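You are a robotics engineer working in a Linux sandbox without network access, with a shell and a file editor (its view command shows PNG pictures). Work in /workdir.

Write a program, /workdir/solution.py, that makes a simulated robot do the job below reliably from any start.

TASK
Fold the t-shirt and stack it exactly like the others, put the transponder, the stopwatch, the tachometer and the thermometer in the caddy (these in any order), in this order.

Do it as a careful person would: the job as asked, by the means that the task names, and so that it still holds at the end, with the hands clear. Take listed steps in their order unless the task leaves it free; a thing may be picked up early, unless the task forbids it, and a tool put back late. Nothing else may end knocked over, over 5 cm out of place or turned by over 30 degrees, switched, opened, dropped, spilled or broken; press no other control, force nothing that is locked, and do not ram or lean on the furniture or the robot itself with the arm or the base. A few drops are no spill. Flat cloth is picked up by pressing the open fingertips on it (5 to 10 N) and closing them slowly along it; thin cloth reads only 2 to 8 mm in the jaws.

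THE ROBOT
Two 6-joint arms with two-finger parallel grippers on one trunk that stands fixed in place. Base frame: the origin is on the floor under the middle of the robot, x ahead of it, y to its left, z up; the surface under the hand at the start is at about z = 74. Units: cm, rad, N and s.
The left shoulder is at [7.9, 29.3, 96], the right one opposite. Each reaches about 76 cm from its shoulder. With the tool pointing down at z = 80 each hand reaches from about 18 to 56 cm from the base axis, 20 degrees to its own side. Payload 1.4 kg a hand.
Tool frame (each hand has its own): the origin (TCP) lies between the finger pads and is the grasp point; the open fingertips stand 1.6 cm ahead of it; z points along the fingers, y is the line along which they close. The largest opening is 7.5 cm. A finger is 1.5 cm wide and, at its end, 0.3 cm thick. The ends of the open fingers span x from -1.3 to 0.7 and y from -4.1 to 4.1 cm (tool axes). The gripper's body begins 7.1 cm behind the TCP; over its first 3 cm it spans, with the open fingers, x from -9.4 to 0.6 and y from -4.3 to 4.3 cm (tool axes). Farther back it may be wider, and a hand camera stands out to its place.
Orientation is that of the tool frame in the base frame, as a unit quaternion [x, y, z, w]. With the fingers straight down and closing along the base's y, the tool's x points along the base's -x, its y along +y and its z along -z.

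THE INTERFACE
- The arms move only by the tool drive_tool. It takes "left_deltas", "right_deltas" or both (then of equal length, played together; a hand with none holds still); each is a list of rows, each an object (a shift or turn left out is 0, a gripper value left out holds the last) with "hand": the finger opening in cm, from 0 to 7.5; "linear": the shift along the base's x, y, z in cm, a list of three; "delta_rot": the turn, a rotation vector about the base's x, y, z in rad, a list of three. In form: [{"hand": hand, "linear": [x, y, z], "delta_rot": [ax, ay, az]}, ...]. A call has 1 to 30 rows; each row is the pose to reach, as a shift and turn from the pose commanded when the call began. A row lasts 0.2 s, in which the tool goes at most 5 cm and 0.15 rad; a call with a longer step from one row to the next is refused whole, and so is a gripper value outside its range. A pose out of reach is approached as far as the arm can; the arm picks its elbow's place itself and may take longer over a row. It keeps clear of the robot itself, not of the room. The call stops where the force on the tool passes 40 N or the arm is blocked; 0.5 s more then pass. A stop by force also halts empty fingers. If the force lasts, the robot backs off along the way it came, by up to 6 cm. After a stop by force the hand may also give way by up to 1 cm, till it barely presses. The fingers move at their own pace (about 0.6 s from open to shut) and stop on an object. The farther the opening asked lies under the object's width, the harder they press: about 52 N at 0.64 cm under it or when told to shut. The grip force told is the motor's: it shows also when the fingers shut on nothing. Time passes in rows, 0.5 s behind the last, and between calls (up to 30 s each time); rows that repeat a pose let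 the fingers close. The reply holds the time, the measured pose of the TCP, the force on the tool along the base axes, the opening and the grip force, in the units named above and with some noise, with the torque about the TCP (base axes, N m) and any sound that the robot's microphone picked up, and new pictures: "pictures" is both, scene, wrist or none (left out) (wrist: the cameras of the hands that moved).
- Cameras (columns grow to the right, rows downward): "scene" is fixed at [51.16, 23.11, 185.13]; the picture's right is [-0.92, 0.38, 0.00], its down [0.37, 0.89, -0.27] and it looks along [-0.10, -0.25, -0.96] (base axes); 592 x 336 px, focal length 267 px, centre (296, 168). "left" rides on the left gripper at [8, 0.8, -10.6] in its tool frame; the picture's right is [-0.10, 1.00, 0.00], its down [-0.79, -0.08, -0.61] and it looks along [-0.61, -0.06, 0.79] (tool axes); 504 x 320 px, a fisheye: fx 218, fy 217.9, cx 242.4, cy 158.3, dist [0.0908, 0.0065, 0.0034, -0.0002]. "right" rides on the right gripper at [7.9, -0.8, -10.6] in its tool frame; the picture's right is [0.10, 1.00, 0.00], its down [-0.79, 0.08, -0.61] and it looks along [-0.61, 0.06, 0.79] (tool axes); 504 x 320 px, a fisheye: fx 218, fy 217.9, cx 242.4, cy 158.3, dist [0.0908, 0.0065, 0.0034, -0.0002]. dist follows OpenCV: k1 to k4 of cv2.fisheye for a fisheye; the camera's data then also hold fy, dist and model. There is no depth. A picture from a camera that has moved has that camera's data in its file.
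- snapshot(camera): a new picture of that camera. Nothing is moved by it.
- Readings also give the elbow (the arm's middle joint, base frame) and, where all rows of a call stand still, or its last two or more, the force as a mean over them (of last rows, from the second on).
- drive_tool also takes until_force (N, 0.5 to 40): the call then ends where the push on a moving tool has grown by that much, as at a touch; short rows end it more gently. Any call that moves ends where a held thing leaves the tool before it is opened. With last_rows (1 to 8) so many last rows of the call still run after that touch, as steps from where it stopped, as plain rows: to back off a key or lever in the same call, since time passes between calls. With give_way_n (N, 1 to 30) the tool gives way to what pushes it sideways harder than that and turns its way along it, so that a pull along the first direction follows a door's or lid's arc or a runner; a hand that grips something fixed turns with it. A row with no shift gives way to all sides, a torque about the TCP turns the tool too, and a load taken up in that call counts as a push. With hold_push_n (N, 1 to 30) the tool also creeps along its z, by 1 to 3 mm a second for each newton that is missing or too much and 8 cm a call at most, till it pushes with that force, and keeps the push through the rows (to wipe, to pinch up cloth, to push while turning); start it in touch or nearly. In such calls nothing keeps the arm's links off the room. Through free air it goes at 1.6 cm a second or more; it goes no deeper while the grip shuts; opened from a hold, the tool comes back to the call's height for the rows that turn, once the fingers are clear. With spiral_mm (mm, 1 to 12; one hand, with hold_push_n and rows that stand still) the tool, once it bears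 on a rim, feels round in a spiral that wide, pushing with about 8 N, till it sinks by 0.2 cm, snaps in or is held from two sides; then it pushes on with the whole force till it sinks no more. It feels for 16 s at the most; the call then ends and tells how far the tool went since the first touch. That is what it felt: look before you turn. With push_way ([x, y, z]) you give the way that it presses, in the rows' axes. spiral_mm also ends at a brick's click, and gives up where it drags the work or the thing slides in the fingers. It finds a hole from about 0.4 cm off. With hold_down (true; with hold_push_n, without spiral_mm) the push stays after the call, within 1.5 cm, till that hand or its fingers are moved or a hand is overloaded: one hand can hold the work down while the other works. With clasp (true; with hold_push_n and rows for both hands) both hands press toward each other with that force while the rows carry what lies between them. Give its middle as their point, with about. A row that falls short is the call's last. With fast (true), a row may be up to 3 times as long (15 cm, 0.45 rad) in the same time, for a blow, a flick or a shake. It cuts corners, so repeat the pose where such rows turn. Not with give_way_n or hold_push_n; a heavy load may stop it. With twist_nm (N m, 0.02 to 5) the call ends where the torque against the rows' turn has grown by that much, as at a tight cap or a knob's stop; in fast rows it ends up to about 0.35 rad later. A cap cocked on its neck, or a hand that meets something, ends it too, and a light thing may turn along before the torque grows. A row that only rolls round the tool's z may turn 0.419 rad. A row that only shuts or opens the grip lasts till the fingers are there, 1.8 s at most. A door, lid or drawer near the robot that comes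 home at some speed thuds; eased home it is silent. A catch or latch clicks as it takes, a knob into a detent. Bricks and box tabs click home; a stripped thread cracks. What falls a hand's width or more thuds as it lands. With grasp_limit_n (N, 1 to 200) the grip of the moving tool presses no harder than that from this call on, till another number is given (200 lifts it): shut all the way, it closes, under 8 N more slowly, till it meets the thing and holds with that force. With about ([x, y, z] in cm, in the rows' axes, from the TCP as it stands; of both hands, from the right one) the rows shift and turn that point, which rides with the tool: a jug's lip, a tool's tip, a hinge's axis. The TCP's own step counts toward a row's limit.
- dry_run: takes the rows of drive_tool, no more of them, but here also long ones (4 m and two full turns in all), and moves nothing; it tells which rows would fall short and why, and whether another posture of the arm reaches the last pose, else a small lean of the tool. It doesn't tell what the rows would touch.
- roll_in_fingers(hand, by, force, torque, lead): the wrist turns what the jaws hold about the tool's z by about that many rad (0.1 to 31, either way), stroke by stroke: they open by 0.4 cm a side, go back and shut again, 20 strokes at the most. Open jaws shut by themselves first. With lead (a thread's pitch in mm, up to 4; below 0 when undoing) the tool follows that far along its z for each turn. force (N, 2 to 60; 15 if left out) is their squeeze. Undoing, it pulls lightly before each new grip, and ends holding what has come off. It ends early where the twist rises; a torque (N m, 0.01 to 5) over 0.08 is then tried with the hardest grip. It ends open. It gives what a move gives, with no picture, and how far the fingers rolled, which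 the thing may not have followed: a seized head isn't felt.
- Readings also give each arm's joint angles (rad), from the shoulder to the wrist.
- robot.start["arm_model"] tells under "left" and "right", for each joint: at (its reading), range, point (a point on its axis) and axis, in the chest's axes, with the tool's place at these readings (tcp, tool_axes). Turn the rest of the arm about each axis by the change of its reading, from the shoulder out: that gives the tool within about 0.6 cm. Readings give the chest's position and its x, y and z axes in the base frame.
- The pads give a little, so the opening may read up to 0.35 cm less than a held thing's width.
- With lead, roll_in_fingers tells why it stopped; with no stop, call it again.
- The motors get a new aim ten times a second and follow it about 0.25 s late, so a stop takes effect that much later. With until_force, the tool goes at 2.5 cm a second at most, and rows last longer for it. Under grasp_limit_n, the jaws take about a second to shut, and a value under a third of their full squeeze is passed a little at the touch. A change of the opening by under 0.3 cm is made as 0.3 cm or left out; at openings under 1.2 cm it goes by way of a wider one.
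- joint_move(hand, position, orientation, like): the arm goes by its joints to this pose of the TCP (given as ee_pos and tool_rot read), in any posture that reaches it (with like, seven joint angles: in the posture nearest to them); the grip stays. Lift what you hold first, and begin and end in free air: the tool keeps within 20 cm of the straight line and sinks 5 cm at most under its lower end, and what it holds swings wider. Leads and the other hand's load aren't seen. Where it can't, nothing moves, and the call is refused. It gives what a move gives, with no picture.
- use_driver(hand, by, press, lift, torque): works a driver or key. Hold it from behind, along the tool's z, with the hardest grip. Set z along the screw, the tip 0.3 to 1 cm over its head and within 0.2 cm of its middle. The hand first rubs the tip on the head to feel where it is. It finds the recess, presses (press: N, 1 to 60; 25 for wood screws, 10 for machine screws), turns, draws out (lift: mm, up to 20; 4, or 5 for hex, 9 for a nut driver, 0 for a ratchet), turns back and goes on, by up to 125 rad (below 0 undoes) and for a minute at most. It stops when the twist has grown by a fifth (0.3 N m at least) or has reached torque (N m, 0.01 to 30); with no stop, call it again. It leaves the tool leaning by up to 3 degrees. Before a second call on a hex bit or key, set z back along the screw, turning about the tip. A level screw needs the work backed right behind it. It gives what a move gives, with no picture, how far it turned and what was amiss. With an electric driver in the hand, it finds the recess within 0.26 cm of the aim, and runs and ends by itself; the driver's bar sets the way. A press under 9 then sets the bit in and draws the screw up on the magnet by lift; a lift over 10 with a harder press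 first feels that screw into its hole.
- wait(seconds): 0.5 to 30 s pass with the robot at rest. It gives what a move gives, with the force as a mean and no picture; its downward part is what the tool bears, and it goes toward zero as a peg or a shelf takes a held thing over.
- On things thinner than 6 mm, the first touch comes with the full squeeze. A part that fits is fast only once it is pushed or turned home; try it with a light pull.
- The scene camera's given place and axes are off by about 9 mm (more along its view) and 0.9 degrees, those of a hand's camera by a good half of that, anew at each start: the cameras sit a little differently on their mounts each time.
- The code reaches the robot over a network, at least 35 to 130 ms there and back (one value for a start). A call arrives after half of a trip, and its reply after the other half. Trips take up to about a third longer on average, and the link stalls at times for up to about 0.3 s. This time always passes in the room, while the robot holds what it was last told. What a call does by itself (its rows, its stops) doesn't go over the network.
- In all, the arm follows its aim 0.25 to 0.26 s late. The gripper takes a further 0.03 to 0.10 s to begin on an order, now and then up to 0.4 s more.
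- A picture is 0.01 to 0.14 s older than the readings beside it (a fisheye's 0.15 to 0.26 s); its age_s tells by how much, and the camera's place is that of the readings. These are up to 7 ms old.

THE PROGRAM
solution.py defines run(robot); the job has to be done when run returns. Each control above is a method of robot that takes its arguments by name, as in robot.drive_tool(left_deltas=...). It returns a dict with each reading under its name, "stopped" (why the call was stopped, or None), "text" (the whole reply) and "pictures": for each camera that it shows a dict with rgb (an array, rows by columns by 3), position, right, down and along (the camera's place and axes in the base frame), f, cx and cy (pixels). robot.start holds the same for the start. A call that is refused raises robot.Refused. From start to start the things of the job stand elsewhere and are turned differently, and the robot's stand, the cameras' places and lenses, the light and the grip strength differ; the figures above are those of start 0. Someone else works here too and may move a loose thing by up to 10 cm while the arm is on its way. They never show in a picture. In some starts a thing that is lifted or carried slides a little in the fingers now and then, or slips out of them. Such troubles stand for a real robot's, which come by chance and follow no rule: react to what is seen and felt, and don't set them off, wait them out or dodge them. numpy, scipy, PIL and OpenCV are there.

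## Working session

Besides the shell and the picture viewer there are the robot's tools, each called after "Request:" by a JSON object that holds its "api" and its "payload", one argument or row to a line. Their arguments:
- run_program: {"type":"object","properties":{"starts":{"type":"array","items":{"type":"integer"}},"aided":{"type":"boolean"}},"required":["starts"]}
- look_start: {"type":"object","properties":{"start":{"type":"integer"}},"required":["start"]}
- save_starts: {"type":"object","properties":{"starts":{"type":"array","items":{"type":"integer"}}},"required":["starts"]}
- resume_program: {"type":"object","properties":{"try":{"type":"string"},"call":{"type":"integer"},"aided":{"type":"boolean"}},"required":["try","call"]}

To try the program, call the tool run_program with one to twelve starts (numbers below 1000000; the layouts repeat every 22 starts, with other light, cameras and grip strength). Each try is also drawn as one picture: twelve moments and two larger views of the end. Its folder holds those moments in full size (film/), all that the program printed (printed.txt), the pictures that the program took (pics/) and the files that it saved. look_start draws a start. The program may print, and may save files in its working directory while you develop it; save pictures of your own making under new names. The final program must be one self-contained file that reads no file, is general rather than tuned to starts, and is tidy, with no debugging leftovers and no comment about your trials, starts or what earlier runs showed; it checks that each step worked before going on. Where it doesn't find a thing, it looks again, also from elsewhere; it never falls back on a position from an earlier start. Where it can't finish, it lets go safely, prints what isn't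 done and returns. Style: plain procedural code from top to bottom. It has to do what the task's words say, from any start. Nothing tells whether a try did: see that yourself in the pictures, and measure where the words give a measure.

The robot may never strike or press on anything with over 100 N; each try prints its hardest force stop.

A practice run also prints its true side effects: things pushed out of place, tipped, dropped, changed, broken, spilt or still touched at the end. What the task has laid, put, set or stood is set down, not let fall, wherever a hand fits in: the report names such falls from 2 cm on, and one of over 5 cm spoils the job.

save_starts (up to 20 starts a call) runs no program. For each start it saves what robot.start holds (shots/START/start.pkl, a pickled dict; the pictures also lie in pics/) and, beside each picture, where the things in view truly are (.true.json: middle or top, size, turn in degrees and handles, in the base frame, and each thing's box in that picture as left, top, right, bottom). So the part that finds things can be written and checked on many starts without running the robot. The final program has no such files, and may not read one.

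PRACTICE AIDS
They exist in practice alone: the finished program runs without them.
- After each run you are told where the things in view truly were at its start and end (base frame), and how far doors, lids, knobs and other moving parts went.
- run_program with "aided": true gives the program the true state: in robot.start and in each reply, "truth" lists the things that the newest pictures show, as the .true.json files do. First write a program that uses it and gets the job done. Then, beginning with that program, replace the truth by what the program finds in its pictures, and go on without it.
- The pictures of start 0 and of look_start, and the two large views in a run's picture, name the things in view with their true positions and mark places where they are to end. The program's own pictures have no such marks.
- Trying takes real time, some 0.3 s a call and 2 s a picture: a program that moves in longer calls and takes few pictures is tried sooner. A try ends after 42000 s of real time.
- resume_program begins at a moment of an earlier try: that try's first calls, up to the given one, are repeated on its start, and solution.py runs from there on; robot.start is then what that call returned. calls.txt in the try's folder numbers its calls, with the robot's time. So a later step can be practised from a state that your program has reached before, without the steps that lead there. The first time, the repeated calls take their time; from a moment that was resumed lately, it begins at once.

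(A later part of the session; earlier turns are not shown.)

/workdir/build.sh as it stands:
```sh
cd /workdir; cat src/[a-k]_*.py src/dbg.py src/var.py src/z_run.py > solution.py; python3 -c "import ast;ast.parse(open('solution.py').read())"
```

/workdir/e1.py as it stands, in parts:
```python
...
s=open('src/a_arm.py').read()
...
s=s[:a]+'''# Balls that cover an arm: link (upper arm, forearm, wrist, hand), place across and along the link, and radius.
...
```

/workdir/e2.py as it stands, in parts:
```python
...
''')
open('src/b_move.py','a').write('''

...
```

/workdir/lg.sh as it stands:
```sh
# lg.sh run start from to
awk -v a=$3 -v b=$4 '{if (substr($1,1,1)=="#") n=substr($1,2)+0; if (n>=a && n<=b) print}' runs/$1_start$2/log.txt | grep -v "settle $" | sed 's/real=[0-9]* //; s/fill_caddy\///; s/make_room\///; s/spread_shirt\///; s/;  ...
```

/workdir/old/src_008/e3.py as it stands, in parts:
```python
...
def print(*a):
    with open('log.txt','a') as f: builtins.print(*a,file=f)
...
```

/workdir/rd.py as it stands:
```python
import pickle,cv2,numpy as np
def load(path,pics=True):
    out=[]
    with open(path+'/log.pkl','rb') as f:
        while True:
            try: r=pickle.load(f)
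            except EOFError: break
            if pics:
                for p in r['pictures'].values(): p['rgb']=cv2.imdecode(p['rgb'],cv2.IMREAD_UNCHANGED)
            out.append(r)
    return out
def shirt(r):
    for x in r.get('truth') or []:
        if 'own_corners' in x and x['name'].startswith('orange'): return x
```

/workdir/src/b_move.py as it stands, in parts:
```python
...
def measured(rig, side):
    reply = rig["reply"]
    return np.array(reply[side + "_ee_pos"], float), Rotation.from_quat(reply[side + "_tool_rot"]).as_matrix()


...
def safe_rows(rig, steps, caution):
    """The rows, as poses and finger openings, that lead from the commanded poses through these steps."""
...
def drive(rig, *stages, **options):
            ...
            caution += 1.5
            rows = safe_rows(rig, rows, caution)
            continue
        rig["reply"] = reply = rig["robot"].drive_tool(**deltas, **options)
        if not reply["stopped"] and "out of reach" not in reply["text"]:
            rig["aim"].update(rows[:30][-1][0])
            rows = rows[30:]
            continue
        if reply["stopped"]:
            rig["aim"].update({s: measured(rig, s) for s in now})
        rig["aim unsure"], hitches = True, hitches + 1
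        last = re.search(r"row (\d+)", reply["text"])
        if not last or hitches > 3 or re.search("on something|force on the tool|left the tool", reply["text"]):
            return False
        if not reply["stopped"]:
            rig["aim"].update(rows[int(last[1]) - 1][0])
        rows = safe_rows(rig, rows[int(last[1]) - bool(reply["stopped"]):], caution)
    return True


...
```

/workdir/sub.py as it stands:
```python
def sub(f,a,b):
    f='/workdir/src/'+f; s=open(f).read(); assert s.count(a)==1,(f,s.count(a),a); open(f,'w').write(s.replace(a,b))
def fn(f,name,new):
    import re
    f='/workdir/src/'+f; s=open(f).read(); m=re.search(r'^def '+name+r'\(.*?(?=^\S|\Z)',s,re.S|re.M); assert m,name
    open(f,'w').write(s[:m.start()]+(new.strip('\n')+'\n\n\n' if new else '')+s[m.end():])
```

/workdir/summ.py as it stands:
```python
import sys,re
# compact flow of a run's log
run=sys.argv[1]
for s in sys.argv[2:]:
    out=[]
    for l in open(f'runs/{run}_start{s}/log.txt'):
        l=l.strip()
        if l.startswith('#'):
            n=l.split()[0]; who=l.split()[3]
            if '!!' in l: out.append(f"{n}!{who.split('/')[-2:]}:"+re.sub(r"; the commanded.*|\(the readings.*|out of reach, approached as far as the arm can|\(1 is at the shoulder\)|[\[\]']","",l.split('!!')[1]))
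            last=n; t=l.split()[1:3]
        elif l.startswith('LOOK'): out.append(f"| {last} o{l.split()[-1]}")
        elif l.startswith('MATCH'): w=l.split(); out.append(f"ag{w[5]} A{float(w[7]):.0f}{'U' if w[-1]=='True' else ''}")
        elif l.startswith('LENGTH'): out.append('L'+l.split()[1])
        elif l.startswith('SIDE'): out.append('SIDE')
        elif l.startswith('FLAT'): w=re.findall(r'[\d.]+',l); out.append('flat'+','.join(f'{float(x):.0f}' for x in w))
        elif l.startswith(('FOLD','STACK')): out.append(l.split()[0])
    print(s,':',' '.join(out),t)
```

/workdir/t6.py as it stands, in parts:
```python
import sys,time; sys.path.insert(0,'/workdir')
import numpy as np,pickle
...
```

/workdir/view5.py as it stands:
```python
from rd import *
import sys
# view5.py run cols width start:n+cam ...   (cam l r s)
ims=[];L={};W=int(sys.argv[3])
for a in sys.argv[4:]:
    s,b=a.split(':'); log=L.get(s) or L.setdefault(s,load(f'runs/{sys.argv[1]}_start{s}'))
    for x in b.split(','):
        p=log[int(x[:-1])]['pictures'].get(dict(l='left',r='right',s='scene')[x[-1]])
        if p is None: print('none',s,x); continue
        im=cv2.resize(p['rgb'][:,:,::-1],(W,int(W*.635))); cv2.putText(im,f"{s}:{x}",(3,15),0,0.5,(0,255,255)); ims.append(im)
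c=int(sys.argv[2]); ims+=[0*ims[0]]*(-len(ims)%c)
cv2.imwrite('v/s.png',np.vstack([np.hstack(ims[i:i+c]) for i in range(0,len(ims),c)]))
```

```bash
cd /workdir; cat > /tmp/p4.py <<'E'
import sys; sys.path.insert(0,'/workdir')
from sub import *
sub('b_move.py','''        if reply["stopped"]:
            rig["aim"].update({s: measured(rig, s) for s in now})
        rig["aim unsure"], hitches = True, hitches + 1
''','''        rig["aim"].update({s: measured(rig, s) for s in now})
        rig["aim unsure"], hitches = True, hitches + 1
''')
sub('b_move.py','''        if not reply["stopped"]:
            rig["aim"].update(rows[int(last[1]) - 1][0])
        rows = safe_rows(rig, rows[int(last[1]) - bool(reply["stopped"]):], caution)
''','''        rows = safe_rows(rig, rows[int(last[1]) - bool(reply["stopped"]):], caution + 0.7 * hitches)
''')
E
python3 /tmp/p4.py; sh build.sh; cat view6.py; cat t6.py; ls runs | grep 010; python3 summ.py 010 2 4 5 9 10 11 | cut -c1-520
```

```text
# view6.py run cols scale start:n,n ... calibrated plan views with the pinches that followed
from replay import *
import re,os
ns=program(); globals().update({k:v for k,v in ns.items() if not k.startswith('__')})
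def states(run,st):
    f=f'v/st_{run}_{st}.pkl'
    if not os.path.exists(f):
        L=load(f'runs/{run}_start{st}'); last=[r for r in L if 'rig' in r]
        rig=dict(last[-1]['rig']) if last else surveyed(ns,L)[0]; rig.pop('robot',0); rig.pop('reply',0)
        pickle.dump((rig,{r['n']:dict(pic=corrected(r['pictures']['scene'],rig['fixes']['scene']),truth=shirt(r),who=r['who']) for r in L if 'scene' in r['pictures']}),open(f,'wb'))
    return pickle.load(open(f,'rb'))
def canvas(rig,pic,k,z=74.5,mid=None,x0=14,x1=76,w=31):
    mid=rig['middle'] if mid is None else mid
    X,Y=np.meshgrid(np.arange(x1,x0,-1/k),mid+np.arange(w,-w,-1/k),indexing='ij')
    im=np.clip(sample(balanced(pic),project(pic,np.dstack([X,Y,X*0+z])))[...,::-1]*1.3,0,255).astype(np.uint8).copy()
    return im,lambda p:(int((mid+w-p[1])*k),int((x1-p[0])*k))
def sheet(ims,c):
    ims=ims+[0*ims[0]]*(-len(ims)%c); cv2.imwrite('v/s.png',np.vstack([np.hstack(ims[i:i+c]) for i in range(0,len(ims),c)]))
if __name__=='__main__':
  run=sys.argv[1]; ims=[]
  for a in sys.argv[4:]:
    st,b=a.split(':'); rig,S=states(run,int(st)); txt=open(f'runs/{run}_start{st}/log.txt').read()
    for n in (map(int,b.split(',')) if b else [n for n in S if 'look_at' in S[n]['who']][1:]):
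        im,to=canvas(rig,S[n]['pic'],float(sys.argv[3])); t=S[n]['truth']
        if t:
            for c,p in zip('ABCDN',t['own_corners']+[t['neck']]): cv2.circle(im,to(p),2,(255,255,0),-1); cv2.putText(im,c,to(p),0,0.45,(255,255,0))
        m=re.search(r'^PINCH.*',txt[txt.index(f'#{n} '):],re.M)
        for p in re.findall(r'array\(\[ *([-\d.]+) *, *([-\d.]+) *\]\), ([-\d.]+)',m.group(0)) if m else []:
            p=np.array(p,float); cv2.circle(im,to(p),3,(0,255,0),-1); cv2.line(im,to(p),to(p-4.8*level(p[2])),(0,255,0))
        cv2.putText(im,f"{st}#{n}",(3,15),0,0.5,(0,0,0)); ims.append(im)
  sheet(ims,int(sys.argv[2]))
import sys,time; sys.path.insert(0,'/workdir')
import numpy as np,pickle
from fake import *
from replay import program
ns=program(); globals().update({k:v for k,v in ns.items() if not k.startswith('__')})
V='-v' in sys.argv
if V: ns['note']=print
ns['peek']=ns['final_look']=lambda r:None
ns['take_picture']=lambda r,c:None; ns['hanging_length']=lambda p,t:48
def poly(fr,P): return covered(placed(fr,np.array(P,float)))
for st in map(int,[a for a in sys.argv[1:] if a!='-v']):
    f,rig=true_rig(ns,st); rng=np.random.default_rng(st); y=rig['middle']; ns['variant'](st)
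    S=dict(mask=np.linalg.norm(PLAN-[44,y],axis=2)<11,white=np.zeros(PLAN.shape[:2],bool),n=0)
    print('--',st,'middle',round(y,1))
    def sm(rig,p):
        if rig['shut on cloth']:
            h=list(rig['shut on cloth'])[0]; return poly(np.array([47,y,0]),[[-6,-14*SIGN[h]],[6,-14*SIGN[h]],[6,20*SIGN[h]],[-6,20*SIGN[h]]]),None
        return S['mask'],S['white']
    ns['shirt_mask']=sm
    def ou(rig,h):
        open_up(rig,h); a=rng.choice([-1,1])*rng.uniform(.5,1)+np.pi*rng.integers(2); fr=np.r_[[42,y]-placed([0,0,a],[0,24]),a]
        S['mask']=poly(fr,SHIRT); S['white']=poly(fr,CORNERS*4+[0,29])&bool(rng.integers(2))
    def lbs(rig,m,fr,up):
        lay_by_side(rig,m,fr,up); fr=rig['places'][int(rng.integers(2))]; S['fr']=fr; S['mask']=poly(fr,SHIRT); S['white']=S['white']&False
    def fs(rig,m,fr,side):
        fold_side(rig,m,fr,side); S['n']+=1
        S['mask']=poly(S['fr'],STRIP if S['n']>1 else np.vstack([STRIP_HALF*[side,1],HALF_SHIRT[::-1]*[-side,1]]))
    def fh(rig,m,fr):
        fold_hem(rig,m,fr); P=STRIP.copy(); P[:,1]=np.maximum(P[:,1],23); S['mask']=poly(S['fr'],P)
    ns.update(open_up=ou,lay_by_side=lbs,fold_side=fs,fold_hem=fh)
    t=time.time(); ns['fold_shirt'](rig); print('   sim',f.r['t'],'cpu',round(time.time()-t,1))
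010_start0
010_start1
010_start10
010_start11
010_start2
010_start3
010_start4
010_start5
010_start6
010_start7
010_start8
010_start9
2 : | #16 o0.17 ag0.16 A273 L42.7 L54 | #34 o0.62 ag0.49 A1078U SIDE | #40 o0.79 ag0.38 A1398 flat71,211,5,26 SIDE | #46 o0.8 ag0.38 A1408 flat116,215,11,28 SIDE | #52 o0.82 ag0.46 A1442 flat51,128,0,5 SIDE | #58 o0.75 ag0.43 A1332 flat101,259,0,10 SIDE | #64 o0.68 ag0.33 A1189 flat194,376,0,39 SIDE ['t=None', 'real=4734']
4 : | #16 o0.16 ag0.15 A257 L47.2 | #27 o0.49 ag0.21 A839 L49.2 | #38 o0.18 ag0.16 A286 L46.8 | #48 o0.51 ag0.31 A882 flat531,595,19,276 SIDE | #54 o0.79 ag0.54 A1395 flat69,179,0,76 SIDE | #61 o0.64 ag0.28 A1110 L53.3 ['t=None', 'real=4748']
5 : | #16 o0.17 ag0.16 A288 L45.7 | #26 o0.69 ag0.55 A1218 flat285,395,0,63 SIDE #28!['lay_by_side', 'glide']: left hand : row 8 (row 8: the arm would meet the other arm; short by 1.0 cm and 0.07 rad), right hand : row 8 (row 8: the arm would meet the other arm; short by 2.8 cm and 0.14 rad) | #32 o0.35 ag0.22 A616 L54 | #42 o0.48 ag0.25 A863 L54 | #52 o0.38 ag0.24 A655 L50.9 | #62 o0.6 ag0.47 A1070U SIDE | #68 o0.67 ag0.39 A1201 flat237,371,0,62 SIDE ['t=None', 'real=4687']
9 : | #16 o0.17 ag0.16 A279 L52.3 | #27 o0.54 ag0.4 A929 flat380,476,23,420 SIDE | #33 o0.64 ag0.41 A1115U SIDE #35!['lay_by_side', 'pinch']: stopped in row 9 (right hand): the force on the tool passed its limit at 44 N  | #38 o0.63 ag0.43 A1110U SIDE | #45 o0.82 ag0.53 A1457 flat45,118,0,10 SIDE | #51 o0.92 ag0.78 A1664 flat0,26,0,3 FOLD | #56 o0.9 FOLD | #61 o0.84 FOLD | #66 o0.64 FOLD | #71 o0.36 STACK ['t=None', 'real=4945']
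10 : | #16 o0.17 ag0.15 A255 L52.6 | #26 o0.56 ag0.42 A991U SIDE | #32 o0.74 ag0.42 A1350 flat150,246,3,72 SIDE | #38 o0.88 ag0.71 A1579 flat24,38,0,50 SIDE | #44 o0.91 ag0.78 A1631 flat2,10,0,48 FOLD | #49 o0.66 FOLD | #54 o0.48 FOLD | #59 o0.25 STACK #60!['stack_packet', 'pinch']: the left upper arm leant on something, up to 35 N, stopped in row 20 (right hand): the force on the tool passed its limit at 69 N  ['t=None', 'real=4058']
11 : | #16 o0.17 ag0.16 A267 L44.0 L54 | #33 o0.52 ag0.43 A929 flat336,439,0,428 SIDE | #39 o0.73 ag0.53 A1324 flat225,277,0,83 SIDE | #45 o0.85 ag0.58 A1539 flat50,88,0,32 SIDE | #51 o0.89 ag0.73 A1624 flat0,20,0,5 FOLD | #56 o0.71 FOLD | #61 o0.54 FOLD | #66 o0.27 STACK ['t=None', 'real=5091']
```

```bash
cd /workdir; python3 view6.py 010 8 3.6 11: 2: 9: ; python3 -c "
import cv2; print(cv2.imread('/workdir/v/s.png').shape)"
```

```text
(672, 1792, 3)
```

View /workdir/v/s.png

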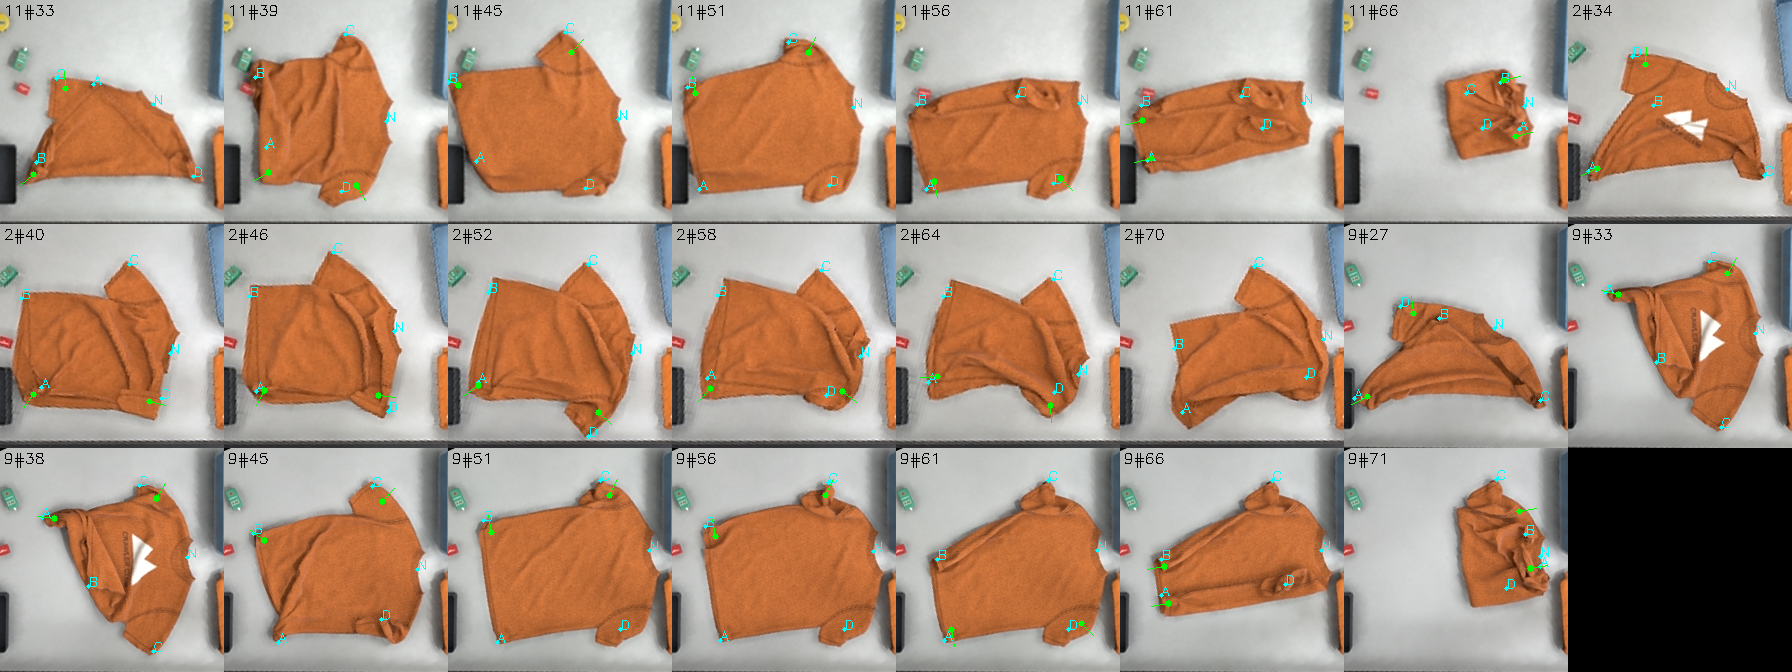

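```bash
cd /workdir; for s in 0 1 3 6 7 11; do grep -n "STACK\|END" runs/010_start$s/log.txt | cut -c1-420; grep "peek\|final_look" runs/010_start$s/log.txt | cut -c1-30 | tr '\n' ' '; echo; done; python3 - <<'E'
import json
for x in json.load(open('/workdir/shots/0/pics/000_scene.true.json'))['things']:
    if 'shirt' in x['name']: print(x)
E
```

```text
124:STACK length 24.7 width [-11.1   8.1] cost 0.5
132:END {'name': 'orange club t-shirt', 'centre': [44.8, 2.8, 76.9], 'corners': [[56.6, 8.9, 74.9], [38.9, 11.1, 75.3], [35.9, -5.7, 75.9], [44.5, -10.7, 77.0]], 'top_z': 83.4, 'own_corners': [[43.1, 9.5, 83.0], [44.9, 8.0, 74.2], [48.9, -5.6, 74.8], [44.6, 6.8, 75.7]], 'lies_open': 0.18, 'neck': [44.1, 4.1, 81.0]} [{'name': 'folded club t-shirt', 'centre': [30.4, -32.9, 77.1], 'size': [21.5, 24.4, 2.1], 'yaw': -83.0
#79 t=None real=4973 final_loo #80 t=222.6 real=4976 final_lo #81 t=None real=4977 final_loo 
108:STACK length 23.3 width [-9.6 10.6] cost 0.56
121:END {'name': 'orange club t-shirt', 'centre': [33.9, -33.1, 78.1], 'corners': [[51.2, -26.4, 75.3], [31.6, -20.8, 74.9], [20.2, -32.3, 80.5], [33.6, -50.3, 78.8]], 'top_z': 83.5, 'own_corners': [[37.4, -31.4, 80.3], [35.7, -43.5, 80.8], [44.0, -31.4, 74.3], [35.4, -24.2, 74.9]], 'lies_open': 0.29, 'neck': [44.9, -27.5, 74.2]} [{'name': 'folded club t-shirt', 'centre': [28.8, -39.8, 77.1], 'size': [21.5, 24.4, 2.1
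#68 t=None real=4685 stack_pac #69 t=None real=4694 stack_pac #70 t=None real=4704 stack_pac #73 t=None real=4767 final_loo #74 t=203.3 real=4772 final_lo #75 t=None real=4774 final_loo 


123:STACK length 23.8 width [-11.1   9.8] cost 0.38
131:END {'name': 'orange club t-shirt', 'centre': [43.8, 2.5, 76.4], 'corners': [[57.1, -5.8, 74.2], [44.4, 16.9, 79.6], [36.6, 9.4, 76.4], [38.2, -8.3, 76.0]], 'top_z': 82.1, 'own_corners': [[56.0, -5.8, 74.2], [50.8, -2.5, 78.2], [41.0, -2.4, 75.6], [47.9, 12.9, 74.1]], 'lies_open': 0.23, 'neck': [44.6, 11.0, 80.3]} [{'name': 'folded club t-shirt', 'centre': [29.9, -32.7, 77.1], 'size': [21.5, 24.4, 2.1], 'yaw': -8
#78 t=None real=4948 final_loo #79 t=223.5 real=4951 final_lo #80 t=None real=4953 final_loo 
113:STACK length 22.2 width [-11.2  11.1] cost 0.78
125:END {'name': 'orange club t-shirt', 'centre': [33.6, -30.7, 78.6], 'corners': [[39.0, -48.4, 78.6], [40.3, -23.2, 75.0], [23.3, -24.0, 79.5], [31.4, -46.8, 79.3]], 'top_z': 84.7, 'own_corners': [[35.4, -30.3, 83.0], [38.6, -47.5, 79.0], [28.7, -28.6, 76.8], [41.4, -29.3, 77.5]], 'lies_open': 0.24, 'neck': [27.2, -31.2, 78.3]} [{'name': 'folded club t-shirt', 'centre': [29.7, -39.5, 77.1], 'size': [21.5, 24.4, 2.1
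#71 t=None real=5008 stack_pac #72 t=None real=5013 stack_pac #73 t=None real=5017 stack_pac #76 t=None real=5087 final_loo #77 t=206.1 real=5090 final_lo #78 t=None real=5091 final_loo 
{'name': 'orange club t-shirt', 'centre': [44.0, 0.3, 77.7], 'corners': [[53.7, 0.4, 80.6], [41.9, 12.7, 75.0], [33.3, 0.1, 74.3], [46.0, -9.6, 75.4]], 'top_z': 85.9, 'own_corners': [[45.2, -6.5, 74.2], [42.2, -2.1, 74.2], [43.0, 11.3, 74.1], [50.3, -1.1, 74.5]], 'lies_open': 0.16, 'neck': [44.7, 3.7, 79.8], 'box': [265, 160, 313, 206]}
{'name': 'folded club t-shirt', 'centre': [30.4, -32.9, 77.1], 'size': [21.5, 24.4, 2.1], 'yaw': -83.0, 'tilt': 0, 'foot_top_z': [76.1, 78.1], 'box': [257, 76, 311, 131]}
{'name': 'folded club t-shirt', 'centre': [30.7, -33.3, 75.0], 'size': [21.5, 24.4, 2.1], 'yaw': -85.0, 'tilt': 0, 'foot_top_z': [73.8, 76.2]}
```

```bash
cd /workdir; python3 view5.py 010 3 504 11:70l,70r,71s,72l,73r 11:6r; sh lg.sh 010 11 66 76 200
```

```text
none 11 70l
none 11 70r
none 11 6r
#66 t=None look_at_shirt 
LOOK A[40. -20.3 77.1] B[53. -15. 78.5] C[49.9 -5.4 75.8] D[40.3 -9.9 76.2] N[46.4 -21.6 74.2] top 79.4 open 0.27
STACK length 22.2 width [-11.2 11.1] cost 0.78
PINCH {'left': (array([38.1, -19.1]), -4.5, [-0.22, -0.53, -0.82], 1.1), 'right': (array([53.7, -15.7]), -4.5, [0.04, 0.06, -1.0], 0.53)}
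#67 t=186.1 stack_packet/pinch L[40.6 -20. 77.6] F[4 -2 6] g0.75/45 R[54.7 -16.2 76.1] F[3 -1 6] g0.27/59 
#68 t=192.1 stack_packet/glide L[21.6 -30.8 101.6] F[-5 4 -3] g0.72/42 R[21.4 -45.5 101.6] F[2 3 0] g0.27/59 
#69 t=193.1 stack_packet L[21.6 -30.8 101.5] F[-2 -3 1] g0.72/42 R[21.3 -45.4 101.6] F[1 3 -1] g0.27/59 
#70 t=198.3 stack_packet/glide L[35.2 -31.4 81.8] F[3 -7 -2] g0.66/40 R[35.7 -47.5 81.8] F[-2 2 0] g0.24/59 
#71 t=None stack_packet/peek 
#72 t=None stack_packet/peek 
#73 t=None stack_packet/peek 
#74 t=200.1 stack_packet/let_go L[37. -28. 91.] F[-3 4 -1] g5.04/0 R[37.8 -47.6 93.9] F[1 -1 -1] g4.95/0 
#75 t=204.1 overview L[21.1 13.7 102.9] F[-1 -1 1] g0.0/42 R[21. -14.1 102.9] F[-2 -2 -2] g0.0/45 
#76 t=None final_look 
END {'name': 'orange club t-shirt', 'centre': [33.6, -30.7, 78.6], 'corners': [[39.0, -48.4, 78.6], [40.3, -23.2, 75.0], [23.3, -24.0, 79.5], [31.4, -46.8, 79.3]], 'top_z': 84.7, 'own_corners': [[35.4
```

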